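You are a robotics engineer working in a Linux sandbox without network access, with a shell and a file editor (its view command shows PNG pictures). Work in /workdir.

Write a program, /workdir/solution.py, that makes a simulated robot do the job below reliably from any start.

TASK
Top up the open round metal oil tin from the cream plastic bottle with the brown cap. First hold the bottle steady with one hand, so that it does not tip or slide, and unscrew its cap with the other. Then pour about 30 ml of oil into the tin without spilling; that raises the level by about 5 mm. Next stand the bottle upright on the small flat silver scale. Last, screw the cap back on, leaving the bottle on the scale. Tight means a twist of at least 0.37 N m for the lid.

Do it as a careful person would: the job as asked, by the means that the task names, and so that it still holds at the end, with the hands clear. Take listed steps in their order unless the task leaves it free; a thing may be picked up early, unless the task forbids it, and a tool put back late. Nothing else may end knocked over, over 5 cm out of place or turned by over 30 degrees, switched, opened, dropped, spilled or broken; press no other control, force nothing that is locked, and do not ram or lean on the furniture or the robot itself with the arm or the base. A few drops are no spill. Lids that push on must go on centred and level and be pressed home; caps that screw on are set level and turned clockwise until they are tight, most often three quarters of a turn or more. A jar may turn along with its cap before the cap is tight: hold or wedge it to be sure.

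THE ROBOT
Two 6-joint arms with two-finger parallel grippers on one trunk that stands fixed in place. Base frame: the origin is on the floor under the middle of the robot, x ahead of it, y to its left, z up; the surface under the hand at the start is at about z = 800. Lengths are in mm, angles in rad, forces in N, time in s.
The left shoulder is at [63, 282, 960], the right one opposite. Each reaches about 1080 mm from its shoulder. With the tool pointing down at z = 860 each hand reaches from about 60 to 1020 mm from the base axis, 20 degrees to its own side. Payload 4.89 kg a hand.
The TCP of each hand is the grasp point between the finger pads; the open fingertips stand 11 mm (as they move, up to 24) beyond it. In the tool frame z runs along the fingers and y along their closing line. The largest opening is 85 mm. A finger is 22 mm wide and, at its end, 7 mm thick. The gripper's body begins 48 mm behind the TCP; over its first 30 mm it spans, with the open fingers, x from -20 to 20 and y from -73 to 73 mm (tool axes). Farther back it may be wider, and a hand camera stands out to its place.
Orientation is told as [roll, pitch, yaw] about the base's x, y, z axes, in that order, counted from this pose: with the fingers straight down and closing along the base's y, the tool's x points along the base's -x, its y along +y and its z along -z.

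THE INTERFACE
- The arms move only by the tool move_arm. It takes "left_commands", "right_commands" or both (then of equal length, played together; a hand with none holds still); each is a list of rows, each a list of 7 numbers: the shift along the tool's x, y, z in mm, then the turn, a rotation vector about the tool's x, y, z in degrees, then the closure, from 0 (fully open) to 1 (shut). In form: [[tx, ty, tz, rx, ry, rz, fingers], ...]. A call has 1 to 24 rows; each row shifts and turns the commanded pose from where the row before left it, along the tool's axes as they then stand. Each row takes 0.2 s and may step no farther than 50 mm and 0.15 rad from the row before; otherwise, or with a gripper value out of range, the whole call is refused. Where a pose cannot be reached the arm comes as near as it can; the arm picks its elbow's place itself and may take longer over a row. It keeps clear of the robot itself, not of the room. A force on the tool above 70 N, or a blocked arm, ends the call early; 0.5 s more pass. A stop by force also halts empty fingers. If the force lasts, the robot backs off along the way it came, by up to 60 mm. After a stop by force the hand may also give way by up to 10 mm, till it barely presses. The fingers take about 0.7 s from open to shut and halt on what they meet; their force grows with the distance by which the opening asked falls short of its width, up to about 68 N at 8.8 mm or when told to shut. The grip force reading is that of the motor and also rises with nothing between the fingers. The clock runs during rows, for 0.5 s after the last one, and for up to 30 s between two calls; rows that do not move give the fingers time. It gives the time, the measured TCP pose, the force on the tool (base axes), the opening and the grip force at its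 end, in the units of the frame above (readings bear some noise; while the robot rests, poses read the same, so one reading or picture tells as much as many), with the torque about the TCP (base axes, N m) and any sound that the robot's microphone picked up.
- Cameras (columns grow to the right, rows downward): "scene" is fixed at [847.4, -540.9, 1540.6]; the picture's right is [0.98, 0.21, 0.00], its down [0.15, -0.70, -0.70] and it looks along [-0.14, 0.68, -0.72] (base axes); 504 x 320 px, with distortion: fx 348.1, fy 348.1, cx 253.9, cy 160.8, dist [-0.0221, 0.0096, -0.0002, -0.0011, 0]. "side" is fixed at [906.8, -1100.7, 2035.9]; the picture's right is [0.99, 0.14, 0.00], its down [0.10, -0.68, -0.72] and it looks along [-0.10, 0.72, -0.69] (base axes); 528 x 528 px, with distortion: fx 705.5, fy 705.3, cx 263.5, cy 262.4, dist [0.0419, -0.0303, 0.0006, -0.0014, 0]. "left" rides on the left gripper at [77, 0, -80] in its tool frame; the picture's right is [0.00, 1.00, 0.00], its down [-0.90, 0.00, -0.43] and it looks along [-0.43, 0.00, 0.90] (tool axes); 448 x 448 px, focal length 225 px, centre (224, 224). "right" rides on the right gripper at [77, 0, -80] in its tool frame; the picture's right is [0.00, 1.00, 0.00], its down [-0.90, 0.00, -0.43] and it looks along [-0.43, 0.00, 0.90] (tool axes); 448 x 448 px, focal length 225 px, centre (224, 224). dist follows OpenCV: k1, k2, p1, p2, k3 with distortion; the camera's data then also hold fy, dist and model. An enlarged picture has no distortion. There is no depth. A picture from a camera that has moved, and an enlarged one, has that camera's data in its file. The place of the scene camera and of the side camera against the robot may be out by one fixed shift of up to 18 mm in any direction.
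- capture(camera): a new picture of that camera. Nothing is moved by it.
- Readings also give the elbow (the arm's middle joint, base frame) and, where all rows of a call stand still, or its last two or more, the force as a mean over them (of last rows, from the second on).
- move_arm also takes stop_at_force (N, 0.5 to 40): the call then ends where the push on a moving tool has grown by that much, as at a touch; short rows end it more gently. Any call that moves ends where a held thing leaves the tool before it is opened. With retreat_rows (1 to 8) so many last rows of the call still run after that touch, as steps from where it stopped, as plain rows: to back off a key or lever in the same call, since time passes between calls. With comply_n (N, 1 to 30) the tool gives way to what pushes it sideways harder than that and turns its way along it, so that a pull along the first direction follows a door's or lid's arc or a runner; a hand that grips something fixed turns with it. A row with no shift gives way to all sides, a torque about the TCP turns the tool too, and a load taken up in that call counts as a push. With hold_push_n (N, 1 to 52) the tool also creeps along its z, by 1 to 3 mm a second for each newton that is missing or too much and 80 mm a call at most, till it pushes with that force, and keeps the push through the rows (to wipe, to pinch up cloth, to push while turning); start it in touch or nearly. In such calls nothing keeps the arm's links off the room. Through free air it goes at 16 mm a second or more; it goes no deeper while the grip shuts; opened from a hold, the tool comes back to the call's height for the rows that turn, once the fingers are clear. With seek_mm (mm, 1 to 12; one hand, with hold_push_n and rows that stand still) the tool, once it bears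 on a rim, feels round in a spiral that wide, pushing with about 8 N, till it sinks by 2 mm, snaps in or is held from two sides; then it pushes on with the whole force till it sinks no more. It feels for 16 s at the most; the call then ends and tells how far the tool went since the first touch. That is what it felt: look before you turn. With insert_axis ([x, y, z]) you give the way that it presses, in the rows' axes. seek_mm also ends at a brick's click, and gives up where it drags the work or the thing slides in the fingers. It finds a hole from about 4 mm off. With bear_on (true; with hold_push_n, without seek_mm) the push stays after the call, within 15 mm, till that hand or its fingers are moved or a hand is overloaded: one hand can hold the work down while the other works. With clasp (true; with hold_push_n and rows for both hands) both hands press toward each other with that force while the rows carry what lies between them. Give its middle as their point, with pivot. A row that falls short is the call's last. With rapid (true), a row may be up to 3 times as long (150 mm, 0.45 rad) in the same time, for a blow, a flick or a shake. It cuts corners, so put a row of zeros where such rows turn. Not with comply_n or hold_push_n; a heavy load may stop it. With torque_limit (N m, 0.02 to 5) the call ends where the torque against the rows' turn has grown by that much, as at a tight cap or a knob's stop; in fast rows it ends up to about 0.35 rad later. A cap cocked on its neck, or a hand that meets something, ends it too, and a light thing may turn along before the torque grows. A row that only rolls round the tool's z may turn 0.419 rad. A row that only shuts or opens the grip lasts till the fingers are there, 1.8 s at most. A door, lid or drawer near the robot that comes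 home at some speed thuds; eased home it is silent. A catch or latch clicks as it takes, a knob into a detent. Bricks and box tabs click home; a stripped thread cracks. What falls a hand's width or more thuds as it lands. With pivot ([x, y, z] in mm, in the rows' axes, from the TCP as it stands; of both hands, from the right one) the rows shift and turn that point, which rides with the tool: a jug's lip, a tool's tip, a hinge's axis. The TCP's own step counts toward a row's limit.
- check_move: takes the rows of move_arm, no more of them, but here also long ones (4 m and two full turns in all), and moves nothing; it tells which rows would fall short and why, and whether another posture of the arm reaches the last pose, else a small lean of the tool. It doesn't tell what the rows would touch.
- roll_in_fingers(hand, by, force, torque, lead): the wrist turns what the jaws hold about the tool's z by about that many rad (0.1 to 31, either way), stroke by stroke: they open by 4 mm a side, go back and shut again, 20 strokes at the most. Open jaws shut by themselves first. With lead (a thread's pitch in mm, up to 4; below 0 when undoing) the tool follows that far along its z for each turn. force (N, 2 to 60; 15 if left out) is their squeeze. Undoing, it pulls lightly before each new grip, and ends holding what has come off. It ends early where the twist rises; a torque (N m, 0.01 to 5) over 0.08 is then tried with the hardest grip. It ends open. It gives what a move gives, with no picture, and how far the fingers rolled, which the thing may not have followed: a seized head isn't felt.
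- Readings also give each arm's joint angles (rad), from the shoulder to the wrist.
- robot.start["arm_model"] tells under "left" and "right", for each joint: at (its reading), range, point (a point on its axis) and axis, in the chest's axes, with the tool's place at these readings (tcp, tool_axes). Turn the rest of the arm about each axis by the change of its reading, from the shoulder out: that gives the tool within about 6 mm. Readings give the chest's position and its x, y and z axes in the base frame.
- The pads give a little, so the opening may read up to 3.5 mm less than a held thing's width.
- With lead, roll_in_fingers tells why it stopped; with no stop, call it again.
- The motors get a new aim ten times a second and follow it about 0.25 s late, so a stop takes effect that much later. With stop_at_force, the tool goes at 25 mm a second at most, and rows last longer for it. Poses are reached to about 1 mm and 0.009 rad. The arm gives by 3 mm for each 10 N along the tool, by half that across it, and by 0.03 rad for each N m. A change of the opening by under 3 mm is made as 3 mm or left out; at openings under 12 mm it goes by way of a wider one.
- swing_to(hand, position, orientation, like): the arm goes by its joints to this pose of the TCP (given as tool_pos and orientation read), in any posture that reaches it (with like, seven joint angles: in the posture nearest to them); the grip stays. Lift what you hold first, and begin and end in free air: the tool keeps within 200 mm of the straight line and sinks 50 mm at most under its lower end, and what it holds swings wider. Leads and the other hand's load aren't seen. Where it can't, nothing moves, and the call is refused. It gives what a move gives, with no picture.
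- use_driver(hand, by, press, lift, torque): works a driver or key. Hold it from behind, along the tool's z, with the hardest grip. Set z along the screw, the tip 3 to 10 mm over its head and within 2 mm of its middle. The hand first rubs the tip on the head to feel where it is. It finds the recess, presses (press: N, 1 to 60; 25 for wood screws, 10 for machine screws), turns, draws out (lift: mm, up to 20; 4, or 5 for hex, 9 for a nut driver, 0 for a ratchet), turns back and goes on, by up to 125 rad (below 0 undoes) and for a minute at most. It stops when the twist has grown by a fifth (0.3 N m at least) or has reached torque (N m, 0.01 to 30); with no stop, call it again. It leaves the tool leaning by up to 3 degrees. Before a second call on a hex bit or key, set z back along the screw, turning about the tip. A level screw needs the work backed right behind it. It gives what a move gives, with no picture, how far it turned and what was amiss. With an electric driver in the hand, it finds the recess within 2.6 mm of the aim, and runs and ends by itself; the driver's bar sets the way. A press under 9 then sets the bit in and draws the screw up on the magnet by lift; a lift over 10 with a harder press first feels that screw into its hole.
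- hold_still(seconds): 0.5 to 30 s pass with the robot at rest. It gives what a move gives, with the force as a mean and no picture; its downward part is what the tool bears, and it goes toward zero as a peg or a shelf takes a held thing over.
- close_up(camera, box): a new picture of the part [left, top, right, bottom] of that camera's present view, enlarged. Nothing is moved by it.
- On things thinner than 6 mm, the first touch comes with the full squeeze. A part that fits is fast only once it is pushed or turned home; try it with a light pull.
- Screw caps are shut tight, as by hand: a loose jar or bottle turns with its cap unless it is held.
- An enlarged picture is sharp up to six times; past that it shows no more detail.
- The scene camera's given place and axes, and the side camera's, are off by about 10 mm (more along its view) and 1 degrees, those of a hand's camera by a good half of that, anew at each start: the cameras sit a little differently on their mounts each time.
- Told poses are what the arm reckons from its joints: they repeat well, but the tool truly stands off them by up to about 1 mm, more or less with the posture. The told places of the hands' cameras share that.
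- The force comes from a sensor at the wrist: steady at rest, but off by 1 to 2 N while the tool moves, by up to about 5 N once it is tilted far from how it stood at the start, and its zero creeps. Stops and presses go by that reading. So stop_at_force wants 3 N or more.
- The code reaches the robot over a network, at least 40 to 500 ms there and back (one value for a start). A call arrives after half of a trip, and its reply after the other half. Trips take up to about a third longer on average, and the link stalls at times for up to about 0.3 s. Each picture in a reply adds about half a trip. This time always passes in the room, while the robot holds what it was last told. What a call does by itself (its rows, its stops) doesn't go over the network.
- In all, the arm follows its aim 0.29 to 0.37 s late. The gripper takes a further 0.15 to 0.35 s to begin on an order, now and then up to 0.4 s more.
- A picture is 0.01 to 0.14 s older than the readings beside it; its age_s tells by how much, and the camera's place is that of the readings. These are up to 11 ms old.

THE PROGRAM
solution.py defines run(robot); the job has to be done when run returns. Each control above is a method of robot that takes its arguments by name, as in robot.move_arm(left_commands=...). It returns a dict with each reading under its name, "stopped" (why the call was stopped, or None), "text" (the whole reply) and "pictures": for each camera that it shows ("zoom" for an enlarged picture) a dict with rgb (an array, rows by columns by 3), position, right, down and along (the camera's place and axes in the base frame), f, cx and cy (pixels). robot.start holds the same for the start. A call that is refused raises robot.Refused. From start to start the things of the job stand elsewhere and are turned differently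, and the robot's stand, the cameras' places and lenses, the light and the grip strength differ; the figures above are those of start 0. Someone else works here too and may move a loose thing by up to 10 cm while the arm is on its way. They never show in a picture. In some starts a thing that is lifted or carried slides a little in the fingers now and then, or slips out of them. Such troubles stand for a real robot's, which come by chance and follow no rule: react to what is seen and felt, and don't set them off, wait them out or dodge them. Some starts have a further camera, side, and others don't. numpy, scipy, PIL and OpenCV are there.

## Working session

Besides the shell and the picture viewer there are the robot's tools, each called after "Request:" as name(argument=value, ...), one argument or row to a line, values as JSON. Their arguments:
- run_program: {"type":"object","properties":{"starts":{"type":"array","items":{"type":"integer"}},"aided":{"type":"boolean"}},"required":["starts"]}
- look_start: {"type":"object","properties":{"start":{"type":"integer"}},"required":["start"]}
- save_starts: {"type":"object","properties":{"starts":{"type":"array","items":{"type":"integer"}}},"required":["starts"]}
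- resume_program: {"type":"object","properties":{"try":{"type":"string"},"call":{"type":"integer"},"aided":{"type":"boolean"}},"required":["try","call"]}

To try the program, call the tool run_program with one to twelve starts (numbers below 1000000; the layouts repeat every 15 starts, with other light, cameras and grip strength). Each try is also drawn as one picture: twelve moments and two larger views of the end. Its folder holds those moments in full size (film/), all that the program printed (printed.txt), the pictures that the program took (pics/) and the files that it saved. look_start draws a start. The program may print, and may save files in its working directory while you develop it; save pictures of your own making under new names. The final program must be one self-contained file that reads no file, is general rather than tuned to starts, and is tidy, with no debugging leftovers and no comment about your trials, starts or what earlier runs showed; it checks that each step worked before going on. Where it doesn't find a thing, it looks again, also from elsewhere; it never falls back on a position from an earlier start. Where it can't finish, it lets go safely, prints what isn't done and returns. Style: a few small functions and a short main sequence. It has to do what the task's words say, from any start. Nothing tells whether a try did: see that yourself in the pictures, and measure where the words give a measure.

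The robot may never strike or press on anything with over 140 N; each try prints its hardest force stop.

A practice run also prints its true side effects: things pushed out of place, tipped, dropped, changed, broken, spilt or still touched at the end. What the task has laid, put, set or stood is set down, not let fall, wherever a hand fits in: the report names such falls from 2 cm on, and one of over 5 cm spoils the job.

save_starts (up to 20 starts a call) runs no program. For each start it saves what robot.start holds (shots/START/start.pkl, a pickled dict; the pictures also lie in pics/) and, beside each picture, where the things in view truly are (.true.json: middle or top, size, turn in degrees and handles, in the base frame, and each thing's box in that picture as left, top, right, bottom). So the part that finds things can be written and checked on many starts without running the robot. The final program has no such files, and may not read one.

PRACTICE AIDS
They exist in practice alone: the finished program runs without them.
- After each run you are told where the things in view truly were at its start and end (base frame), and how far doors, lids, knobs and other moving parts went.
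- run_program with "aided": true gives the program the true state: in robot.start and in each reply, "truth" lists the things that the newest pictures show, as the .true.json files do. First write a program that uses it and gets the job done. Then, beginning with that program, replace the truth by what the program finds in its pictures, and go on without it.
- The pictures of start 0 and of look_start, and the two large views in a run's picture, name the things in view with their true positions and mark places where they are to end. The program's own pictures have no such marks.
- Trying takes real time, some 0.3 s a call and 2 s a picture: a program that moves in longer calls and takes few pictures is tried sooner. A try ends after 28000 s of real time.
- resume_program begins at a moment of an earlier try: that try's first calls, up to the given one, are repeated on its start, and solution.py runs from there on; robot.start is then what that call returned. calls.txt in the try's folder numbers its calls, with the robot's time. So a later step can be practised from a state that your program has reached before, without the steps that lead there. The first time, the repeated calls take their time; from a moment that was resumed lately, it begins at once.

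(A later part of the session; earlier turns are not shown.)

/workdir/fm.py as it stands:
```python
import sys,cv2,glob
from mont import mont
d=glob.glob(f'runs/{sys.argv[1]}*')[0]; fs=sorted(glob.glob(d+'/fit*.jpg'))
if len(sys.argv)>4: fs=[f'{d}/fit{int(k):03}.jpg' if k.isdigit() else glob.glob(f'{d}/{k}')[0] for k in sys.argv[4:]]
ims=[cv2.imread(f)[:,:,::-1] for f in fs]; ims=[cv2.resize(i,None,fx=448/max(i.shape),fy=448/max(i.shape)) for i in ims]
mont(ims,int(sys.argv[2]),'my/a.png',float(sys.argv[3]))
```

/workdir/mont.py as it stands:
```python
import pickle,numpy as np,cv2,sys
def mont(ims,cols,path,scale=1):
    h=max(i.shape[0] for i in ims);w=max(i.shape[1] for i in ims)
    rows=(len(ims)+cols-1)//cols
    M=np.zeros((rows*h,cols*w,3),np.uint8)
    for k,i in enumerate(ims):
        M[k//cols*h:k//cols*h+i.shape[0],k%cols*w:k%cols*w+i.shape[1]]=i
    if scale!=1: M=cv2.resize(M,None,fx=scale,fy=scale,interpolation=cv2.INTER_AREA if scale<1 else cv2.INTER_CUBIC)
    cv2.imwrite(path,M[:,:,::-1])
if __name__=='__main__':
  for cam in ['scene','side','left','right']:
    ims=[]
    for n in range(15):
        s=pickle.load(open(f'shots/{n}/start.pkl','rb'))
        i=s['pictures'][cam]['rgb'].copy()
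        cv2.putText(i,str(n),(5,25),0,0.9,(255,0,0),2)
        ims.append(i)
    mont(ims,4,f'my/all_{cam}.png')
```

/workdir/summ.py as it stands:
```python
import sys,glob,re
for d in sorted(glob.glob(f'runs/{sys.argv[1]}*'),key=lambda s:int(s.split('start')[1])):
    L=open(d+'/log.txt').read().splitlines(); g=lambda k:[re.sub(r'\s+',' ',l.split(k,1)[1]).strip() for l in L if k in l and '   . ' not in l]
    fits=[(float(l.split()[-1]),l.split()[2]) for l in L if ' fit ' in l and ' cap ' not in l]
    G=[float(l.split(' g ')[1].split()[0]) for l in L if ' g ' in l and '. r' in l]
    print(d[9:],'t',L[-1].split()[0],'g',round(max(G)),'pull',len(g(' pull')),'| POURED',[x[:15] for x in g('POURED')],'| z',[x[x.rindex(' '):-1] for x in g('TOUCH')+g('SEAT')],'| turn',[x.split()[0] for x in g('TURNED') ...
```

Request:
run_program(
  starts=[101,2027,30313,404044,55559,606063,7007,880081,919192,123454,246815,999990],
)

```text
start 101: the program ran to its end; ended at 242 s after 175 calls; force stops 0; side effects: oil bottle/cap is still touched; picture: runs/019_start101/film.png
truly, at the start (base frame, mm): bottle of rust guard oil middle [756.0, 87.0, 879.0], turned 138.0 degrees; open oil tin middle [751.0, 218.0, 820.0], turned 108.0 degrees; small parts scale pan top [853.0, -100.0, 818.0], turned -90.0 degrees; lid middle [756.0, 87.0, 953.0], turned 138.0 degrees; cleaning sponge middle [540.0, -180.0, 816.0]; spanner middle [693.0, -120.0, 804.0], turned -89.0 degrees; small parts scale tare button middle [749.0, -155.0, 819.0], slid to -0.0 (shut 0.0, open 2.0); round boring tool bit middle [517.0, -15.0, 806.0], turned -90.0 degrees; steel parts tray middle [450.0, 145.0, 817.0], turned -90.0 degrees; round boring tool bit middle [427.0, -15.0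, 806.0], turned -90.0 degrees; small parts scale middle [835.0, -100.0, 809.0], turned -90.0 degrees; nozzle of the short torch neck middle [710.0, -483.0, 809.0], turned -148.0 degrees; oiling brush middle [500.0, -500.0, 808.0], turned -90.0 degrees; nozzle of the long torch neck middle [696.0, -510.0, 809.0], turned -128.0 degrees
truly, at the end (base frame, mm): bottle of rust guard oil middle [767.0, 82.0, 879.0], turned 142.0 degrees; open oil tin middle [751.0, 218.0, 820.0], turned 108.0 degrees; small parts scale pan top [853.0, -100.0, 818.0], turned -90.0 degrees; lid middle [681.0, 67.0, 1006.0], turned 20.0 degrees; small parts scale middle [835.0, -100.0, 809.0], turned -90.0 degrees; round boring tool bit middle [517.0, -15.0, 806.0], turned -90.0 degrees; spanner middle [693.0, -120.0, 804.0], turned -89.0 degrees; small parts scale tare button middle [749.0, -155.0, 819.0], slid to -0.0 (shut 0.0, open 2.0); steel parts tray middle [450.0, 145.0, 817.0], turned -90.0 degrees; round boring tool bit middle [427.0, -15.0, 806.0], turned -90.0 degrees; cleaning sponge middle [540.0, -180.0, 816.0]
truly, parts that move: small parts scale tare button slides from 0 (shut) to 2 (open) mm: -0 at the start, -0 to -0 on the way, -0 at the end; lead screw turns from 0 (shut) to -24840 (open) degrees: -0 at the start, -0 to -0 on the way, -0 at the end; bearing ring of the feed bracket turns from 0 (shut) to 360 (open) degrees: 0 at the start, 0 to 0 on the way, 0 at the end
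Trying pour_oil again: stopped in row 5 (left hand): the held thing left the tool; the commanded pose is now the measured one.
Stopped: the bottle could not be gripped. Not done: pour_oil, stand_on_scale, screw_cap_on, let_go.
While letting go: the right hand does not reach its aim.

start 2027: the program ran to its end; ended at 269 s after 248 calls; force stops 0; side effects: none; picture: runs/019_start2027/film.png
truly, at the start (base frame, mm): bottle of rust guard oil middle [753.0, 194.0, 879.0], turned 131.0 degrees; open oil tin middle [870.0, 76.0, 820.0], turned 76.0 degrees; small parts scale pan top [903.0, -100.0, 818.0], turned -90.0 degrees; lid middle [753.0, 194.0, 953.0], turned 131.0 degrees; cleaning sponge middle [590.0, -180.0, 816.0]; round boring tool bit middle [567.0, -15.0, 806.0], turned -90.0 degrees; round boring tool bit middle [477.0, -15.0, 806.0], turned -90.0 degrees; steel parts tray middle [500.0, 145.0, 817.0], turned -90.0 degrees
truly, at the end (base frame, mm): bottle of rust guard oil middle [892.0, -96.0, 897.0], turned 118.0 degrees; open oil tin middle [870.0, 76.0, 820.0], turned 76.0 degrees; small parts scale pan top [903.0, -100.0, 818.0], turned -90.0 degrees; lid middle [892.0, -96.0, 972.0], turned 142.0 degrees; small parts scale tare button middle [799.0, -155.0, 819.0], slid to -0.0 (shut 0.0, open 2.0); small parts scale middle [885.0, -100.0, 809.0], turned -90.0 degrees; spanner middle [743.0, -120.0, 804.0], turned -89.0 degrees; cleaning sponge middle [590.0, -180.0, 816.0]; round boring tool bit middle [567.0, -15.0, 806.0], turned -90.0 degrees; nozzle of the short torch neck middle [760.0, -483.0, 809.0], turned -148.0 degrees; oiling brush middle [550.0, -500.0, 808.0], turned -90.0 degrees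; nozzle of the long torch neck middle [746.0, -510.0, 809.0], turned -128.0 degrees; round boring tool bit middle [477.0, -15.0, 806.0], turned -90.0 degrees; short torch neck middle [793.0, -501.0, 809.0], turned -148.0 degrees; steel parts tray middle [500.0, 145.0, 817.0], turned -90.0 degrees; bag of torch necks and nozzles middle [814.0, -511.0, 805.0]
truly, parts that move: small parts scale tare button slides from 0 (shut) to 2 (open) mm: -0 at the start, -0 to -0 on the way, -0 at the end; bearing ring of the feed bracket turns from 0 (shut) to 360 (open) degrees: 0 at the start, 0 to 0 on the way, 0 at the end; wing nut of the short-handled threaded sleeve turns from -1440 (shut) to 7743 (open) degrees: -0.3 at the start, -0.3 to -0.3 on the way, -0.3 at the end; lead screw turns from 0 (shut) to -24840 (open) degrees: -0 at the start, -0 to -0 on the way, -0 at the end

start 30313: the program ran to its end; ended at 269 s after 257 calls; force stops 0; side effects: none; picture: runs/019_start30313/film.png
truly, at the start (base frame, mm): bottle of rust guard oil middle [754.0, 145.0, 879.0], turned -68.0 degrees; open oil tin middle [950.0, 159.0, 820.0], turned -72.0 degrees; small parts scale pan top [903.0, -100.0, 818.0], turned -90.0 degrees; lid middle [754.0, 145.0, 953.0], turned -68.0 degrees; round boring tool bit middle [477.0, -15.0, 806.0], turned -90.0 degrees; cleaning sponge middle [590.0, -180.0, 816.0]; round boring tool bit middle [567.0, -15.0, 806.0], turned -90.0 degrees; steel parts tray middle [500.0, 145.0, 817.0], turned -90.0 degrees
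truly, at the end (base frame, mm): bottle of rust guard oil middle [891.0, -96.0, 897.0], turned -77.0 degrees; open oil tin middle [950.0, 159.0, 820.0], turned -72.0 degrees; small parts scale pan top [903.0, -100.0, 818.0], turned -90.0 degrees; lid middle [891.0, -96.0, 972.0], turned -42.0 degrees; small parts scale tare button middle [799.0, -155.0, 819.0], slid to -0.0 (shut 0.0, open 2.0); small parts scale middle [885.0, -100.0, 809.0], turned -90.0 degrees; spanner middle [743.0, -120.0, 804.0], turned -89.0 degrees; cleaning sponge middle [590.0, -180.0, 816.0]; round boring tool bit middle [567.0, -15.0, 806.0], turned -90.0 degrees; nozzle of the short torch neck middle [760.0, -482.0, 809.0], turned -148.0 degrees; oiling brush middle [550.0, -500.0, 808.0], turned -90.0 degrees; nozzle of the long torch neck middle [746.0, -510.0, 809.0], turned -128.0 degrees; round boring tool bit middle [477.0, -15.0, 806.0], turned -90.0 degrees; short torch neck middle [793.0, -501.0, 809.0], turned -148.0 degrees; steel parts tray middle [500.0, 145.0, 817.0], turned -90.0 degrees; bag of torch necks and nozzles middle [814.0, -511.0, 805.0]
truly, parts that move: small parts scale tare button slides from 0 (shut) to 2 (open) mm: -0 at the start, -0 to -0 on the way, -0 at the end; bearing ring of the feed bracket turns from 0 (shut) to 360 (open) degrees: 0 at the start, 0 to 0 on the way, 0 at the end; wing nut of the short-handled threaded sleeve turns from -1440 (shut) to 7743 (open) degrees: -0.3 at the start, -0.3 to -0.3 on the way, -0.3 at the end; lead screw turns from 0 (shut) to -24840 (open) degrees: -0 at the start, -0 to -0 on the way, -0 at the end

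start 404044: the program ran to its end; ended at 348 s after 260 calls; force stops 0; side effects: none; picture: runs/019_start404044/film.png
truly, at the start (base frame, mm): bottle of rust guard oil middle [809.0, 127.0, 879.0], turned 141.0 degrees; open oil tin middle [813.0, 241.0, 820.0], turned 85.0 degrees; small parts scale pan top [903.0, -100.0, 818.0], turned -90.0 degrees; lid middle [809.0, 127.0, 953.0], turned 141.0 degrees; steel parts tray middle [500.0, 145.0, 817.0], turned -90.0 degrees; round boring tool bit middle [477.0, -15.0, 806.0], turned -90.0 degrees; cleaning sponge middle [590.0, -180.0, 816.0]; round boring tool bit middle [567.0, -15.0, 806.0], turned -90.0 degrees
truly, at the end (base frame, mm): bottle of rust guard oil middle [892.0, -97.0, 897.0], turned 132.0 degrees; open oil tin middle [813.0, 241.0, 820.0], turned 85.0 degrees; small parts scale pan top [903.0, -100.0, 818.0], turned -90.0 degrees; lid middle [892.0, -97.0, 972.0], turned -132.0 degrees; small parts scale tare button middle [799.0, -155.0, 819.0], slid to -0.0 (shut 0.0, open 2.0); small parts scale middle [885.0, -100.0, 809.0], turned -90.0 degrees; spanner middle [743.0, -120.0, 804.0], turned -89.0 degrees; cleaning sponge middle [590.0, -180.0, 816.0]; round boring tool bit middle [567.0, -15.0, 806.0], turned -90.0 degrees; nozzle of the short torch neck middle [760.0, -482.0, 809.0], turned -148.0 degrees; oiling brush middle [550.0, -500.0, 808.0], turned -90.0 degrees; nozzle of the long torch neck middle [746.0, -510.0, 809.0], turned -128.0 degrees; round boring tool bit middle [477.0, -15.0, 806.0], turned -90.0 degrees; short torch neck middle [793.0, -501.0, 809.0], turned -148.0 degrees; steel parts tray middle [500.0, 145.0, 817.0], turned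 -90.0 degrees; bag of torch necks and nozzles middle [814.0, -511.0, 805.0]
truly, parts that move: small parts scale tare button slides from 0 (shut) to 2 (open) mm: -0 at the start, -0 to -0 on the way, -0 at the end; bearing ring of the feed bracket turns from 0 (shut) to 360 (open) degrees: 0 at the start, 0 to 0 on the way, 0 at the end; wing nut of the short-handled threaded sleeve turns from -1440 (shut) to 7743 (open) degrees: -0.3 at the start, -0.3 to -0.3 on the way, -0.3 at the end; lead screw turns from 0 (shut) to -24840 (open) degrees: -0 at the start, -0 to -0 on the way, -0 at the end

start 55559: the program ran to its end; ended at 344 s after 244 calls; force stops 0; side effects: none; picture: runs/019_start55559/film.png
truly, at the start (base frame, mm): bottle of rust guard oil middle [694.0, 245.0, 879.0], turned -138.0 degrees; open oil tin middle [844.0, 190.0, 820.0], turned 69.0 degrees; small parts scale pan top [853.0, -100.0, 818.0], turned -90.0 degrees; round boring tool bit middle [517.0, -15.0, 806.0], turned -90.0 degrees; cleaning sponge middle [540.0, -180.0, 816.0]; round boring tool bit middle [427.0, -15.0, 806.0], turned -90.0 degrees; lid middle [694.0, 245.0, 953.0], turned -138.0 degrees; spanner middle [693.0, -120.0, 804.0], turned -89.0 degrees; small parts scale tare button middle [749.0, -155.0, 819.0], slid to -0.0 (shut 0.0, open 2.0); steel parts tray middle [450.0, 145.0, 817.0], turned -90.0 degrees; small parts scale middle [835.0, -100.0, 809.0], turned -90.0 degrees
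truly, at the end (base frame, mm): bottle of rust guard oil middle [848.0, -96.0, 897.0], turned -157.0 degrees; open oil tin middle [844.0, 190.0, 820.0], turned 69.0 degrees; small parts scale pan top [853.0, -100.0, 818.0], turned -90.0 degrees; lid middle [848.0, -96.0, 972.0], turned -114.0 degrees; small parts scale middle [835.0, -100.0, 809.0], turned -90.0 degrees; small parts scale tare button middle [749.0, -155.0, 819.0], slid to -0.0 (shut 0.0, open 2.0); spanner middle [693.0, -120.0, 804.0], turned -89.0 degrees; cleaning sponge middle [540.0, -180.0, 816.0]; round boring tool bit middle [517.0, -15.0, 806.0], turned -90.0 degrees; nozzle of the short torch neck middle [710.0, -483.0, 809.0], turned -148.0 degrees; nozzle of the long torch neck middle [696.0, -510.0, 809.0], turned -128.0 degrees; short torch neck middle [743.0, -501.0, 809.0], turned -148.0 degrees; oiling brush middle [500.0, -500.0, 808.0], turned -90.0 degrees; round boring tool bit middle [427.0, -15.0, 806.0], turned -90.0 degrees; bag of torch necks and nozzles middle [764.0, -511.0, 805.0]; feed bracket with lead screw middle [924.0, -396.0, 845.0], turned 10.0 degrees
truly, parts that move: small parts scale tare button slides from 0 (shut) to 2 (open) mm: -0 at the start, -0 to -0 on the way, -0 at the end; bearing ring of the feed bracket turns from 0 (shut) to 360 (open) degrees: 0 at the start, 0 to 0 on the way, 0 at the end; wing nut of the short-handled threaded sleeve turns from -1440 (shut) to 7743 (open) degrees: -0.3 at the start, -0.3 to -0.3 on the way, -0.3 at the end; lead screw turns from 0 (shut) to -24840 (open) degrees: -0 at the start, -0 to -0 on the way, -0 at the end

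start 606063: the program ran to its end; ended at 314 s after 252 calls; force stops 0; side effects: none; picture: runs/019_start606063/film.png
truly, at the start (base frame, mm): bottle of rust guard oil middle [620.0, -144.0, 879.0], turned 25.0 degrees; open oil tin middle [810.0, 184.0, 820.0], turned 55.0 degrees; small parts scale pan top [903.0, -150.0, 818.0], turned -90.0 degrees; lid middle [620.0, -144.0, 953.0], turned 25.0 degrees; steel parts tray middle [500.0, 95.0, 817.0], turned -90.0 degrees; cleaning sponge middle [590.0, -230.0, 816.0]; small parts scale tare button middle [799.0, -205.0, 819.0], slid to -0.0 (shut 0.0, open 2.0); spanner middle [743.0, -170.0, 804.0], turned -89.0 degrees; round boring tool bit middle [567.0, -65.0, 806.0], turned -90.0 degrees; round boring tool bit middle [477.0, -65.0, 806.0], turned -90.0 degrees; nozzle of the short torch neck middle [760.0, -533.0, 809.0], turned -148.0 degrees; oiling brush middle [550.0, -550.0, 808.0], turned -90.0 degrees; nozzle of the long torch neck middle [746.0, -560.0, 809.0], turned -128.0 degrees; small parts scale middle [885.0, -150.0, 809.0], turned -90.0 degrees; short torch neck middle [793.0, -551.0, 809.0], turned -148.0 degrees; bag of torch necks and nozzles middle [814.0, -561.0, 805.0]
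truly, at the end (base frame, mm): bottle of rust guard oil middle [892.0, -145.0, 897.0], turned 40.0 degrees; open oil tin middle [810.0, 184.0, 820.0], turned 55.0 degrees; small parts scale pan top [903.0, -150.0, 818.0], turned -90.0 degrees; lid middle [892.0, -145.0, 972.0], turned 135.0 degrees; small parts scale middle [885.0, -150.0, 809.0], turned -90.0 degrees; small parts scale tare button middle [799.0, -205.0, 819.0], slid to -0.0 (shut 0.0, open 2.0); spanner middle [743.0, -170.0, 804.0], turned -89.0 degrees; cleaning sponge middle [590.0, -230.0, 816.0]; round boring tool bit middle [567.0, -65.0, 806.0], turned -90.0 degrees; round boring tool bit middle [477.0, -65.0, 806.0], turned -90.0 degrees; nozzle of the short torch neck middle [760.0, -533.0, 809.0], turned -148.0 degrees; oiling brush middle [550.0, -550.0, 808.0], turned -90.0 degrees; steel parts tray middle [500.0, 95.0, 817.0], turned -90.0 degrees; nozzle of the long torch neck middle [746.0, -560.0, 809.0], turned -128.0 degrees; short torch neck middle [793.0, -551.0, 809.0], turned -148.0 degrees; feed bracket with lead screw middle [974.0, -446.0, 845.0], turned 10.0 degrees
truly, parts that move: small parts scale tare button slides from 0 (shut) to 2 (open) mm: -0 at the start, -0 to -0 on the way, -0 at the end; bearing ring of the feed bracket turns from 0 (shut) to 360 (open) degrees: 0 at the start, 0 to 0 on the way, 0 at the end; wing nut of the short-handled threaded sleeve turns from -1440 (shut) to 7743 (open) degrees: -0.3 at the start, -0.3 to -0.3 on the way, -0.3 at the end; lead screw turns from 0 (shut) to -24840 (open) degrees: -0 at the start, -0 to -0 on the way, -0 at the end

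start 7007: the program ran to its end; ended at 273 s after 251 calls; force stops 0; side effects: none; picture: runs/019_start7007/film.png
truly, at the start (base frame, mm): bottle of rust guard oil middle [753.0, 194.0, 879.0], turned 131.0 degrees; open oil tin middle [870.0, 76.0, 820.0], turned 76.0 degrees; small parts scale pan top [903.0, -100.0, 818.0], turned -90.0 degrees; lid middle [753.0, 194.0, 953.0], turned 131.0 degrees; round boring tool bit middle [477.0, -15.0, 806.0], turned -90.0 degrees; cleaning sponge middle [590.0, -180.0, 816.0]; round boring tool bit middle [567.0, -15.0, 806.0], turned -90.0 degrees
truly, at the end (base frame, mm): bottle of rust guard oil middle [890.0, -96.0, 897.0], turned 117.0 degrees; open oil tin middle [870.0, 76.0, 820.0], turned 76.0 degrees; small parts scale pan top [903.0, -100.0, 818.0], turned -90.0 degrees; lid middle [890.0, -96.0, 972.0], turned 154.0 degrees; small parts scale tare button middle [799.0, -155.0, 819.0], slid to -0.0 (shut 0.0, open 2.0); small parts scale middle [885.0, -100.0, 809.0], turned -90.0 degrees; spanner middle [743.0, -120.0, 804.0], turned -89.0 degrees; cleaning sponge middle [590.0, -180.0, 816.0]; round boring tool bit middle [567.0, -15.0, 806.0], turned -90.0 degrees; nozzle of the short torch neck middle [760.0, -482.0, 809.0], turned -148.0 degrees; oiling brush middle [550.0, -500.0, 808.0], turned -90.0 degrees; nozzle of the long torch neck middle [746.0, -510.0, 809.0], turned -128.0 degrees; round boring tool bit middle [477.0, -15.0, 806.0], turned -90.0 degrees; short torch neck middle [793.0, -501.0, 809.0], turned -148.0 degrees; steel parts tray middle [500.0, 145.0, 817.0], turned -90.0 degrees; bag of torch necks and nozzles middle [814.0, -511.0, 805.0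]
truly, parts that move: small parts scale tare button slides from 0 (shut) to 2 (open) mm: -0 at the start, -0 to -0 on the way, -0 at the end; bearing ring of the feed bracket turns from 0 (shut) to 360 (open) degrees: 0 at the start, 0 to 0 on the way, 0 at the end; wing nut of the short-handled threaded sleeve turns from -1440 (shut) to 7743 (open) degrees: -0.3 at the start, -0.3 to -0.3 on the way, -0.3 at the end; lead screw turns from 0 (shut) to -24840 (open) degrees: -0 at the start, -0 to -0 on the way, -0 at the end

start 880081: the program ran to its end; ended at 293 s after 255 calls; force stops 0; side effects: none; picture: runs/019_start880081/film.png
truly, at the start (base frame, mm): bottle of rust guard oil middle [767.0, 81.0, 879.0], turned 151.0 degrees; open oil tin middle [954.0, 126.0, 820.0], turned -102.0 degrees; small parts scale pan top [903.0, -100.0, 818.0], turned -90.0 degrees; lid middle [767.0, 81.0, 953.0], turned 151.0 degrees; steel parts tray middle [500.0, 145.0, 817.0], turned -90.0 degrees; cleaning sponge middle [590.0, -180.0, 816.0]; round boring tool bit middle [567.0, -15.0, 806.0], turned -90.0 degrees; round boring tool bit middle [477.0, -15.0, 806.0], turned -90.0 degrees; spanner middle [743.0, -120.0, 804.0], turned -89.0 degrees
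truly, at the end (base frame, mm): bottle of rust guard oil middle [892.0, -99.0, 897.0], turned 144.0 degrees; open oil tin middle [954.0, 126.0, 820.0], turned -102.0 degrees; small parts scale pan top [903.0, -100.0, 818.0], turned -90.0 degrees; lid middle [892.0, -99.0, 972.0], turned -179.0 degrees; small parts scale tare button middle [799.0, -155.0, 819.0], slid to -0.0 (shut 0.0, open 2.0); small parts scale middle [885.0, -100.0, 809.0], turned -90.0 degrees; spanner middle [743.0, -120.0, 804.0], turned -89.0 degrees; cleaning sponge middle [590.0, -180.0, 816.0]; round boring tool bit middle [567.0, -15.0, 806.0], turned -90.0 degrees; nozzle of the short torch neck middle [760.0, -483.0, 809.0], turned -148.0 degrees; oiling brush middle [550.0, -500.0, 808.0], turned -90.0 degrees; nozzle of the long torch neck middle [746.0, -510.0, 809.0], turned -128.0 degrees; round boring tool bit middle [477.0, -15.0, 806.0], turned -90.0 degrees; short torch neck middle [793.0, -501.0, 809.0], turned -148.0 degrees; steel parts tray middle [500.0, 145.0, 817.0], turned -90.0 degrees; bag of torch necks and nozzles middle [814.0, -511.0, 805.0]
truly, parts that move: small parts scale tare button slides from 0 (shut) to 2 (open) mm: -0 at the start, -0 to -0 on the way, -0 at the end; bearing ring of the feed bracket turns from 0 (shut) to 360 (open) degrees: 0 at the start, 0 to 0 on the way, 0 at the end; wing nut of the short-handled threaded sleeve turns from -1440 (shut) to 7743 (open) degrees: -0.3 at the start, -0.3 to -0.3 on the way, -0.3 at the end; lead screw turns from 0 (shut) to -24840 (open) degrees: -0 at the start, -0 to -0 on the way, -0 at the end

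start 919192: the program ran to its end; ended at 337 s after 243 calls; force stops 0; side effects: none; picture: runs/019_start919192/film.png
truly, at the start (base frame, mm): bottle of rust guard oil middle [738.0, 241.0, 879.0], turned 86.0 degrees; open oil tin middle [849.0, 143.0, 820.0], turned 165.0 degrees; small parts scale pan top [903.0, -100.0, 818.0], turned -90.0 degrees; lid middle [738.0, 241.0, 953.0], turned 86.0 degrees; round boring tool bit middle [477.0, -15.0, 806.0], turned -90.0 degrees; round boring tool bit middle [567.0, -15.0, 806.0], turned -90.0 degrees; steel parts tray middle [500.0, 145.0, 817.0], turned -90.0 degrees; cleaning sponge middle [590.0, -180.0, 816.0]
truly, at the end (base frame, mm): bottle of rust guard oil middle [895.0, -99.0, 897.0], turned 72.0 degrees; open oil tin middle [849.0, 143.0, 820.0], turned 165.0 degrees; small parts scale pan top [903.0, -100.0, 818.0], turned -90.0 degrees; lid middle [895.0, -99.0, 972.0], turned 106.0 degrees; small parts scale tare button middle [799.0, -155.0, 819.0], slid to -0.0 (shut 0.0, open 2.0); small parts scale middle [885.0, -100.0, 809.0], turned -90.0 degrees; spanner middle [743.0, -120.0, 804.0], turned -89.0 degrees; cleaning sponge middle [590.0, -180.0, 816.0]; round boring tool bit middle [567.0, -15.0, 806.0], turned -90.0 degrees; nozzle of the short torch neck middle [760.0, -483.0, 809.0], turned -148.0 degrees; oiling brush middle [550.0, -500.0, 808.0], turned -90.0 degrees; nozzle of the long torch neck middle [746.0, -510.0, 809.0], turned -128.0 degrees; round boring tool bit middle [477.0, -15.0, 806.0], turned -90.0 degrees; short torch neck middle [793.0, -501.0, 809.0], turned -148.0 degrees; bag of torch necks and nozzles middle [814.0, -511.0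, 805.0]; steel parts tray middle [500.0, 145.0, 817.0], turned -90.0 degrees
truly, parts that move: small parts scale tare button slides from 0 (shut) to 2 (open) mm: -0 at the start, -0 to -0 on the way, -0 at the end; lead screw turns from 0 (shut) to -24840 (open) degrees: -0 at the start, -0 to -0 on the way, -0 at the end; bearing ring of the feed bracket turns from 0 (shut) to 360 (open) degrees: 0 at the start, 0 to 0 on the way, 0 at the end; wing nut of the short-handled threaded sleeve turns from -1440 (shut) to 7743 (open) degrees: -0.3 at the start, -0.3 to -0.3 on the way, -0.3 at the end

start 123454: the program ran to its end; ended at 331 s after 240 calls; force stops 0; side effects: none; picture: runs/019_start123454/film.png
truly, at the start (base frame, mm): bottle of rust guard oil middle [809.0, 127.0, 879.0], turned 141.0 degrees; open oil tin middle [813.0, 241.0, 820.0], turned 85.0 degrees; small parts scale pan top [903.0, -100.0, 818.0], turned -90.0 degrees; round boring tool bit middle [477.0, -15.0, 806.0], turned -90.0 degrees; round boring tool bit middle [567.0, -15.0, 806.0], turned -90.0 degrees; cleaning sponge middle [590.0, -180.0, 816.0]; lid middle [809.0, 127.0, 953.0], turned 141.0 degrees; steel parts tray middle [500.0, 145.0, 817.0], turned -90.0 degrees
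truly, at the end (base frame, mm): bottle of rust guard oil middle [892.0, -98.0, 897.0], turned 133.0 degrees; open oil tin middle [813.0, 241.0, 820.0], turned 85.0 degrees; small parts scale pan top [903.0, -100.0, 818.0], turned -90.0 degrees; lid middle [892.0, -98.0, 972.0], turned 172.0 degrees; small parts scale tare button middle [799.0, -155.0, 819.0], slid to -0.0 (shut 0.0, open 2.0); small parts scale middle [885.0, -100.0, 809.0], turned -90.0 degrees; spanner middle [743.0, -120.0, 804.0], turned -89.0 degrees; cleaning sponge middle [590.0, -180.0, 816.0]; round boring tool bit middle [567.0, -15.0, 806.0], turned -90.0 degrees; nozzle of the short torch neck middle [760.0, -482.0, 809.0], turned -148.0 degrees; nozzle of the long torch neck middle [746.0, -510.0, 809.0], turned -128.0 degrees; round boring tool bit middle [477.0, -15.0, 806.0], turned -90.0 degrees; short torch neck middle [793.0, -501.0, 809.0], turned -148.0 degrees; steel parts tray middle [500.0, 145.0, 817.0], turned -90.0 degrees; bag of torch necks and nozzles middle [814.0, -511.0, 805.0]; long torch neck middle [794.0, -527.0, 809.0], turned -128.0 degrees
truly, parts that move: small parts scale tare button slides from 0 (shut) to 2 (open) mm: -0 at the start, -0 to -0 on the way, -0 at the end; bearing ring of the feed bracket turns from 0 (shut) to 360 (open) degrees: 0 at the start, 0 to 0 on the way, 0 at the end; wing nut of the short-handled threaded sleeve turns from -1440 (shut) to 7743 (open) degrees: -0.3 at the start, -0.3 to -0.3 on the way, -0.3 at the end; lead screw turns from 0 (shut) to -24840 (open) degrees: -0 at the start, -0 to -0 on the way, -0 at the end

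start 246815: the program ran to its end; ended at 346 s after 248 calls; force stops 0; side effects: none; picture: runs/019_start246815/film.png
truly, at the start (base frame, mm): bottle of rust guard oil middle [789.0, 53.0, 879.0], turned -107.0 degrees; open oil tin middle [942.0, 131.0, 820.0], turned 132.0 degrees; small parts scale pan top [953.0, -100.0, 818.0], turned -90.0 degrees; cleaning sponge middle [640.0, -180.0, 816.0]; steel parts tray middle [550.0, 145.0, 817.0], turned -90.0 degrees; round boring tool bit middle [527.0, -15.0, 806.0], turned -90.0 degrees; lid middle [789.0, 53.0, 953.0], turned -107.0 degrees; round boring tool bit middle [617.0, -15.0, 806.0], turned -90.0 degrees
truly, at the end (base frame, mm): bottle of rust guard oil middle [938.0, -96.0, 897.0], turned -107.0 degrees; open oil tin middle [942.0, 131.0, 820.0], turned 132.0 degrees; small parts scale pan top [953.0, -100.0, 818.0], turned -90.0 degrees; lid middle [938.0, -96.0, 972.0], turned -84.0 degrees; small parts scale tare button middle [849.0, -155.0, 819.0], slid to -0.0 (shut 0.0, open 2.0); small parts scale middle [935.0, -100.0, 809.0], turned -90.0 degrees; spanner middle [793.0, -120.0, 804.0], turned -89.0 degrees; cleaning sponge middle [640.0, -180.0, 816.0]; round boring tool bit middle [617.0, -15.0, 806.0], turned -90.0 degrees; oiling brush middle [600.0, -500.0, 808.0], turned -90.0 degrees; round boring tool bit middle [527.0, -15.0, 806.0], turned -90.0 degrees; nozzle of the short torch neck middle [810.0, -483.0, 809.0], turned -148.0 degrees; nozzle of the long torch neck middle [796.0, -510.0, 809.0], turned -128.0 degrees; steel parts tray middle [550.0, 145.0, 817.0], turned -90.0 degrees; short torch neck middle [843.0, -501.0, 809.0],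 turned -148.0 degrees; feed bracket with lead screw middle [1024.0, -396.0, 845.0], turned 10.0 degrees
truly, parts that move: small parts scale tare button slides from 0 (shut) to 2 (open) mm: -0 at the start, -0 to -0 on the way, -0 at the end; bearing ring of the feed bracket turns from 0 (shut) to 360 (open) degrees: 0 at the start, 0 to 0 on the way, 0 at the end; wing nut of the short-handled threaded sleeve turns from -1440 (shut) to 7743 (open) degrees: -0.3 at the start, -0.3 to -0.3 on the way, -0.3 at the end; lead screw turns from 0 (shut) to -24840 (open) degrees: -0 at the start, -0 to -0 on the way, -0 at the end

start 999990: the program ran to its end; ended at 302 s after 254 calls; force stops 0; side effects: none; picture: runs/019_start999990/film.png
truly, at the start (base frame, mm): bottle of rust guard oil middle [812.0, 137.0, 879.0], turned 17.0 degrees; open oil tin middle [977.0, 118.0, 820.0], turned 131.0 degrees; small parts scale pan top [953.0, -100.0, 818.0], turned -90.0 degrees; lid middle [812.0, 137.0, 953.0], turned 17.0 degrees; steel parts tray middle [550.0, 145.0, 817.0], turned -90.0 degrees; cleaning sponge middle [640.0, -180.0, 816.0]; round boring tool bit middle [527.0, -15.0, 806.0], turned -90.0 degrees; round boring tool bit middle [617.0, -15.0, 806.0], turned -90.0 degrees
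truly, at the end (base frame, mm): bottle of rust guard oil middle [944.0, -100.0, 897.0], turned 9.0 degrees; open oil tin middle [977.0, 118.0, 820.0], turned 131.0 degrees; small parts scale pan top [953.0, -100.0, 818.0], turned -90.0 degrees; lid middle [944.0, -100.0, 972.0], turned 30.0 degrees; small parts scale tare button middle [849.0, -155.0, 819.0], slid to -0.0 (shut 0.0, open 2.0); small parts scale middle [935.0, -100.0, 809.0], turned -90.0 degrees; spanner middle [793.0, -120.0, 804.0], turned -89.0 degrees; cleaning sponge middle [640.0, -180.0, 816.0]; round boring tool bit middle [617.0, -15.0, 806.0], turned -90.0 degrees; oiling brush middle [600.0, -500.0, 808.0], turned -90.0 degrees; round boring tool bit middle [527.0, -15.0, 806.0], turned -90.0 degrees; nozzle of the short torch neck middle [810.0, -483.0, 809.0], turned -148.0 degrees; nozzle of the long torch neck middle [796.0, -510.0, 809.0], turned -128.0 degrees; steel parts tray middle [550.0, 145.0, 817.0], turned -90.0 degrees; short torch neck middle [843.0, -501.0, 809.0], turned -148.0 degrees; feed bracket with lead screw middle [1024.0, -396.0, 845.0], turned 10.0 degrees
truly, parts that move: small parts scale tare button slides from 0 (shut) to 2 (open) mm: -0 at the start, -0 to -0 on the way, -0 at the end; bearing ring of the feed bracket turns from 0 (shut) to 360 (open) degrees: 0 at the start, 0 to 0 on the way, 0 at the end; wing nut of the short-handled threaded sleeve turns from -1440 (shut) to 7743 (open) degrees: -0.3 at the start, -0.3 to -0.3 on the way, -0.3 at the end; lead screw turns from 0 (shut) to -24840 (open) degrees: -0 at the start, -0 to -0 on the way, -0 at the end
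```

```bash
cd /workdir && python summ.py 019; sed -n '/== pour_oil/,$p' runs/019_start101/log.txt | cut -c1-150 | head -24;  sed -n '/== pour_oil/,$p' runs/019_start101/log.txt | grep -v '   \. ' | cut -c1-150 | tail -n +3 | head -40; python fm.py 019_start101 6 0.45 $(seq 11 22)
```

```text
start101 t 241.9 g 64 pull 5 | POURED [] | z [] | turn [] | T [] | low [(0.42, '11'), (0.5, '12'), (0.52, '13'), (0.39, '14'), (0.36, '17'), (0.35, '18'), (0.5, '21'), (0.5, '22'), (0.39, '23'), (0.41, '24'), (0.59, '25'), (0.44, '26'), (0.32, '27'), (0.38, '28'), (0.43, '29'), (0.57, '31'), (0.41, '32'), (0.57, '33'), (0.5, '34'), (0.44, '35'), (0.48, '36'), (0.57, '37'), (0.38, '38'), (0.49, '40'), (0.39, '42'), (0.41, '43'), (0.51, '45')] ['the bottle could not be gripped'] ['stopped in row 5 (left hand): the held thing left the tool; the commanded pose is now the measured one']
start2027 t 269.0 g 75 pull 5 | POURED ['29.5 90'] | z [' 12.02', ' 2.57'] | turn ['255'] | T ['[0.38 0.47 0.47 0.55 0.57 0.67 0.71]'] | low []  
start7007 t 273.2 g 82 pull 5 | POURED ['29.4 93'] | z [' 4.36', ' 4.51'] | turn ['251'] | T ['[0.4 0.45 0.51 0.5 0.62 0.68]'] | low []  
start30313 t 269.2 g 65 pull 5 | POURED ['30.0 93'] | z [' 14.15', ' 4.75'] | turn ['255'] | T ['[0.4 0.41 0.51 0.5 0.58 0.67]'] | low []  
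start55559 t 342.8 g 80 pull 5 | POURED ['31.2 93'] | z [' 14.52', ' 5.12'] | turn ['254'] | T ['[0.35 0.43 0.46]'] | low []  
start123454 t 329.7 g 69 pull 5 | POURED ['30.7 90'] | z [' 0.22', ' 0.06'] | turn ['257'] | T ['[0.38 0.44 0.52]'] | low []  
start246815 t 344.7 g 73 pull 5 | POURED ['32.2 94'] | z [' 16.86', ' '] | turn ['255'] | T ['[0.43 0.44 0.5 0.57 0.62]'] | low [(0.3, '13')]  
start404044 t 347.4 g 83 pull 6 | POURED ['32.5 94'] | z [' 11.66', ' 2.21'] | turn ['255'] | T ['[0.39 0.45 0.49 0.55 0.62]'] | low []  
start606063 t 313.4 g 73 pull 6 | POURED ['30.8 90'] | z [' 5.31', ' 5.29'] | turn ['258'] | T ['[0.41 0.45 0.51 0.58 0.6 ]'] | low []  
start880081 t 292.6 g 79 pull 5 | POURED ['30.4 94'] | z [' 13.28', ' 3.89'] | turn ['253'] | T ['[0.39 0.45 0.49 0.56 0.61 0.65]'] | low []  
start919192 t 336.4 g 68 pull 5 | POURED ['30.6 91'] | z [' 13.54', ' 3.56'] | turn ['256'] | T ['[0.46 0.48 0.5 0.61]'] | low []  
start999990 t 301.8 g 60 pull 5 | POURED ['29.3 92'] | z [' 14.02', ' '] | turn ['255'] | T ['[0.48 0.48 0.49 0.58 0.63]'] | low [(0.54, '1')]  
 141.3 == pour_oil
 144.1       . l [755.8  86.1 953.2] F [-0.2  2.1 -0.8] T [-0.26 -0.29 -0.35] w 28.1 g 14.1 stopped in row 5 (left hand): the held thing left the tool
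 144.1 AGAIN stopped in row 5 (left hand): the held thing left the tool; the commanded pose is now the measured one
 145.5       . r [ 639.8 -279.6 1100. ] F [ 0.14  2.42 -1.21] T [-0.23  0.04 -0.16] w 29.2 g 63.2  
 147.6       . r [ 639.6 -279.7 1099.9] F [ 0.4  2.5 -1.4] T [-0.2   0.02 -0.14] w 29.2 g 63.5  
 148.9       . l [756.2  86.6 956.6] F [-0.67  3.39  5.25] T [-0.28 -0.43 -0.39] w 23.5 g 63.2  
 151.5       . l [756.1  86.6 956.6] F [-0.62  2.27 -1.87] T [-0.24 -0.23 -0.35] w 85.3 g 0.0  
 153.7       . l [ 657.1  133.3 1084. ] F [-0.8  2.1 -1.9] T [-0.21 -0.21 -0.35] w 85.3 g 0.0  
 153.7    spot bottle's collar 852.5 0.0 0 0.159
 153.7    fit 11 left bottle's collar [1126.45 -185.34  543.44] d [ 273.95 -185.34 -256.56] 0.42
 153.7    fit 12 right bottle's collar [ 656.54 -260.66  932.18] d [-195.96 -260.66  132.18] 0.5
 153.7    spot bottle's collar 1027.5 105.0 0 0.139
 153.7    fit 13 left bottle's collar [1148.35   85.81  731.57] d [120.85 -19.19 -68.43] 0.52
 153.7    fit 14 right bottle's collar [968.52  56.21 826.85] d [-58.98 -48.79  26.85] 0.39
 153.7    spot bottle's collar 1115.0 320.0 0 0.133
 153.7    fit 15 left bottle's collar [1115.  320.  800.] d [0. 0. 0.] 1.0
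 160.0       . l [ 657.3  133.2 1083.9] F [-0.65  2.16 -2.35] T [-0.23 -0.26 -0.32] w 85.3 g 0.1  
 163.1       . l [ 986.2  332.1 1013.2] F [-0.1  2.  -2. ] T [-0.15 -0.25 -0.4 ] w 85.3 g 0.1  
 163.1    fit 16 left bottle's collar [1141.13  319.04  776.69] d [ 26.13  -0.96 -23.31] 0.96
 165.9       . l [ 986.   332.1 1013.4] F [-0.48  2.02 -2.33] T [-0.14 -0.28 -0.39] w 85.3 g 0.0  
 165.9    spot bottle's collar 1040.0 210.0 0 0.155
 165.9    fit 17 left bottle's collar [1077.17  166.12  755.7 ] d [ 37.17 -43.88 -44.3 ] 0.36
 165.9    fit 18 right bottle's collar [1096.84  277.34  779.61] d [ 56.84  67.34 -20.39] 0.35
 165.9    spot bottle's collar 982.5 242.5 0 0.153
 153.7    spot bottle's collar 852.5 0.0 0 0.159
 153.7    fit 11 left bottle's collar [1126.45 -185.34  543.44] d [ 273.95 -185.34 -256.56] 0.42
 153.7    fit 12 right bottle's collar [ 656.54 -260.66  932.18] d [-195.96 -260.66  132.18] 0.5
 153.7    spot bottle's collar 1027.5 105.0 0 0.139
 153.7    fit 13 left bottle's collar [1148.35   85.81  731.57] d [120.85 -19.19 -68.43] 0.52
 153.7    fit 14 right bottle's collar [968.52  56.21 826.85] d [-58.98 -48.79  26.85] 0.39
 153.7    spot bottle's collar 1115.0 320.0 0 0.133
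 153.7    fit 15 left bottle's collar [1115.  320.  800.] d [0. 0. 0.] 1.0
 163.1    fit 16 left bottle's collar [1141.13  319.04  776.69] d [ 26.13  -0.96 -23.31] 0.96
 165.9    spot bottle's collar 1040.0 210.0 0 0.155
 165.9    fit 17 left bottle's collar [1077.17  166.12  755.7 ] d [ 37.17 -43.88 -44.3 ] 0.36
 165.9    fit 18 right bottle's collar [1096.84  277.34  779.61] d [ 56.84  67.34 -20.39] 0.35
 165.9    spot bottle's collar 982.5 242.5 0 0.153
 165.9    fit 19 left bottle's collar [981.93 243.88 801.95] d [-0.57  1.38  1.95] 1.0
 172.5    fit 20 left bottle's collar [1000.49  232.34  784.75] d [ 18.56 -11.54 -17.2 ] 0.87
 175.2    spot bottle's collar 1010.0 105.0 0 0.151
 175.2    fit 21 left bottle's collar [1035.72   89.96  777.25] d [ 25.72 -15.04 -22.75] 0.5
 175.2    fit 22 right bottle's collar [950.6   48.32 830.68] d [-59.4  -56.68  30.68] 0.5
 175.2    spot bottle's collar 1025.0 102.5 0 0.141
 175.2    fit 23 left bottle's collar [1007.87  113.85  811.16] d [-17.13  11.35  11.16] 0.39
 175.2    fit 24 right bottle's collar [974.44  63.41 824.31] d [-50.56 -39.09  24.31] 0.41
 175.2    spot bottle's collar 847.5 -5.0 0 0.139
 175.2    fit 25 right bottle's collar [ 658.05 -258.93  931.17] d [-189.45 -253.93  131.17] 0.59
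 184.4    spot bottle's collar 1025.0 102.5 0 0.148
 184.4    fit 26 left bottle's collar [1026.22  101.59  802.05] d [ 1.22 -0.91  2.05] 0.44
 184.4    fit 27 right bottle's collar [1004.9    92.9   812.25] d [-20.1   -9.6   12.25] 0.32
 184.4    spot bottle's collar 1010.0 105.0 0 0.146
 184.4    fit 28 left bottle's collar [957.95 135.38 831.49] d [-52.05  30.38  31.49] 0.38
 184.4    fit 29 right bottle's collar [987.81  89.35 814.98] d [-22.19 -15.65  14.98] 0.43
 184.4    spot bottle's collar 847.5 -5.0 0 0.143
 184.4    fit 30 left bottle's collar [1263.93 -553.58  398.64] d [ 416.43 -548.58 -401.36] 0.67
 184.4    fit 31 right bottle's collar [ 658.69 -259.12  931.18] d [-188.81 -254.12  131.18] 0.57
 195.8    spot bottle's collar 960.0 -82.5 0 0.096
 195.8    fit 32 left bottle's collar [976.85 -91.5  788.37] d [ 16.85  -9.   -11.63] 0.41
 195.8    fit 33 right bottle's collar [598.89 -34.17 957.05] d [-361.11   48.33  157.05] 0.57
 195.8    spot bottle's collar 975.0 197.5 0 0.095
 195.8    fit 34 left bottle's collar [918.9  190.17 828.92] d [-56.1   -7.33  28.92] 0.5
 195.8    fit 35 right bottle's collar [936.53 180.35 813.74] d [-38.47 -17.15  13.74] 0.44
 195.8    spot bottle's collar 975.0 -50.0 0 0.081
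 195.8    fit 36 left bottle's collar [1075.45  -89.4   741.26] d [100.45 -39.4  -58.74] 0.48
```

View /workdir/my/a.png

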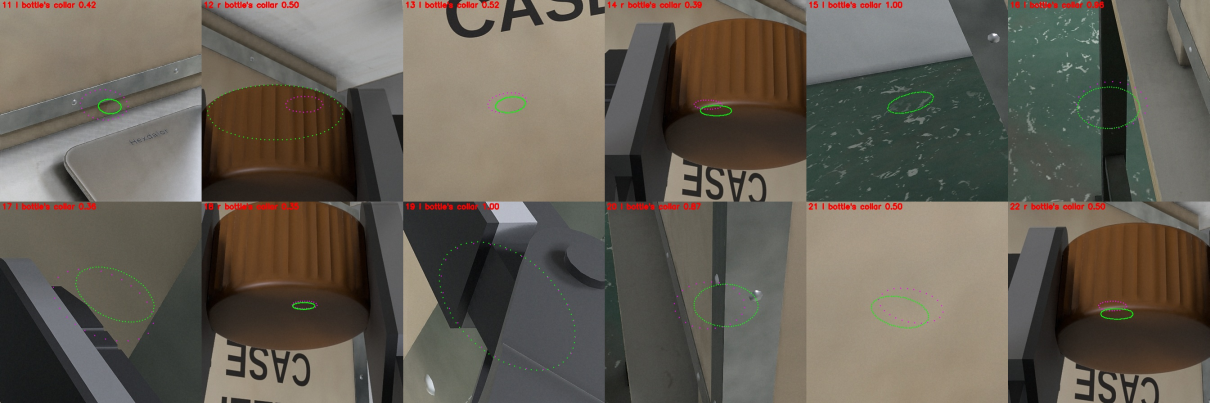

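```bash
cd /workdir && for d in runs/018* runs/019*; do echo -n "${d:9} "; grep "left bottle's collar" $d/log.txt | head -3 | sed 's/.* d //' | tr '\n' ' '; grep -h "INHAND\|SEAT" $d/log.txt | sed 's/.*\[/[/' | tr '\n' ' '; echo; done | tr -s ' '; grep -h pull runs/019_start404044/log.txt runs/019_start606063/log.txt | awk '{printf "%s ", $3}'; python - <<'E'
import cv2,glob
from mont import mont
fs=['runs/019_start246815/fit011.jpg','runs/019_start246815/fit013.jpg','runs/019_start123454/fit010.jpg',[f for f in sorted(glob.glob('runs/019_start123454/fit*.jpg'))][-2],'runs/019_start999990/fit001.jpg']
mont([cv2.resize(cv2.imread(f)[:,:,::-1],(300,300)) for f in fs],5,'my/a.png',1)
E
```

```text
start482915 [-0.16 0.37 0.59] 0.98 [-0.28 -0.04 0.95] 0.98 [ 0.06 1.53 -0.5 ] 0.91 [-0.12 0.53 11.05] [-0.67 1.27 4.79] 
start77123 [-0.2 -0.65 -0.41] 0.93 [-0.72 -0.83 -1.13] 0.91 [-0.23 0.11 -0.04] 0.95 [ 0.47 0.1 10.78] [-1.08 0.35 5.08] 
start101 [ 273.95 -185.34 -256.56] 0.42 [120.85 -19.19 -68.43] 0.52 [0. 0. 0.] 1.0 [-0.69 -0.33 11.32] 
start123454 [0.15 0.25 0.2 ] 0.91 [-0.29 -0.15 -0.04] 0.93 [ 0.48 0.01 -1.17] 0.91 [-0.98 -0.55 11.46] [-0.17 -1.24 0.06] 
start2027 [ 0.53 0.63 -0.22] 0.91 [ 0.43 0.41 -0.34] 0.98 [-0.01 0.84 0.01] 0.91 [ 0.87 0.28 10.6 ] [0.31 0.24 2.57] 
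start246815 [-2.84 0.39 -3.11] 0.84 [ 31.09 -6.51 -49.96] 0.3 [-1.87 0.4 -1.78] 0.86 [-1.32 2.54 11.62] [-1.98 2.49 2.2 ] 
start30313 [-0.2 1.45 0.07] 0.8 [ 0.65 1.31 -0.23] 0.89 [ 0.22 1.26 -1.14] 0.89 [-0.22 -0.71 11.1 ] [ 0.98 -1.33 4.75] 
start404044 [-0.01 0.15 0.07] 0.91 [ 0.04 -0.18 -0.15] 0.95 [-0.21 0.64 0.28] 0.95 [ 0.09 -0.36 10.96] [ 0.2 -1.68 2.21] 
start55559 [ 0.11 0.2 -0.72] 0.91 [ 0.36 0.04 -0.59] 0.93 [ 0.77 1.61 -0.43] 0.91 [-0.76 -0.76 11.36] [ 1.24 -0.02 5.12] 
start606063 [0.38 0.74 0.05] 0.93 [-0.49 0.05 0.24] 0.88 [-1.08 1.86 -0.22] 0.93 [-0.82 -0.43 11.38] [0.53 1.08 5.29] 
start7007 [-0.74 -0.22 -0.83] 0.98 [-0.87 -0.16 -0.64] 0.93 [-0.19 -0.42 0.56] 0.93 [-0.08 0.11 11.04] [-0.88 -1.06 4.51] 
start880081 [-0.69 -0.14 -0.73] 0.93 [-0.22 -0.82 -0.58] 0.93 [-0.77 -0.53 -0.18] 0.95 [ 0.51 -2.67 10.74] [ 2.37 -2.17 3.89] 
start919192 [ 0.77 -0.09 -0.74] 0.93 [-2.55 -0.33 -2.59] 0.82 [ 0.93 -0.73 1.33] 0.93 [-0.44 -0.32 11.2 ] [0.9 2.98 3.56] 
start999990 [ 0.62 0.93 -0.18] 0.89 [ 0.84 1.28 -0.19] 0.82 [ 0.42 0.15 -0.86] 0.84 [-0.06 0.14 11.03] [ 1.3 -0.07 4.7 ] 
-8.2 -6.3 -8.2 -3.8 -2.7 -0.3 -6.9 -6.2 -7.0 -5.9 -2.8 0.1 
```

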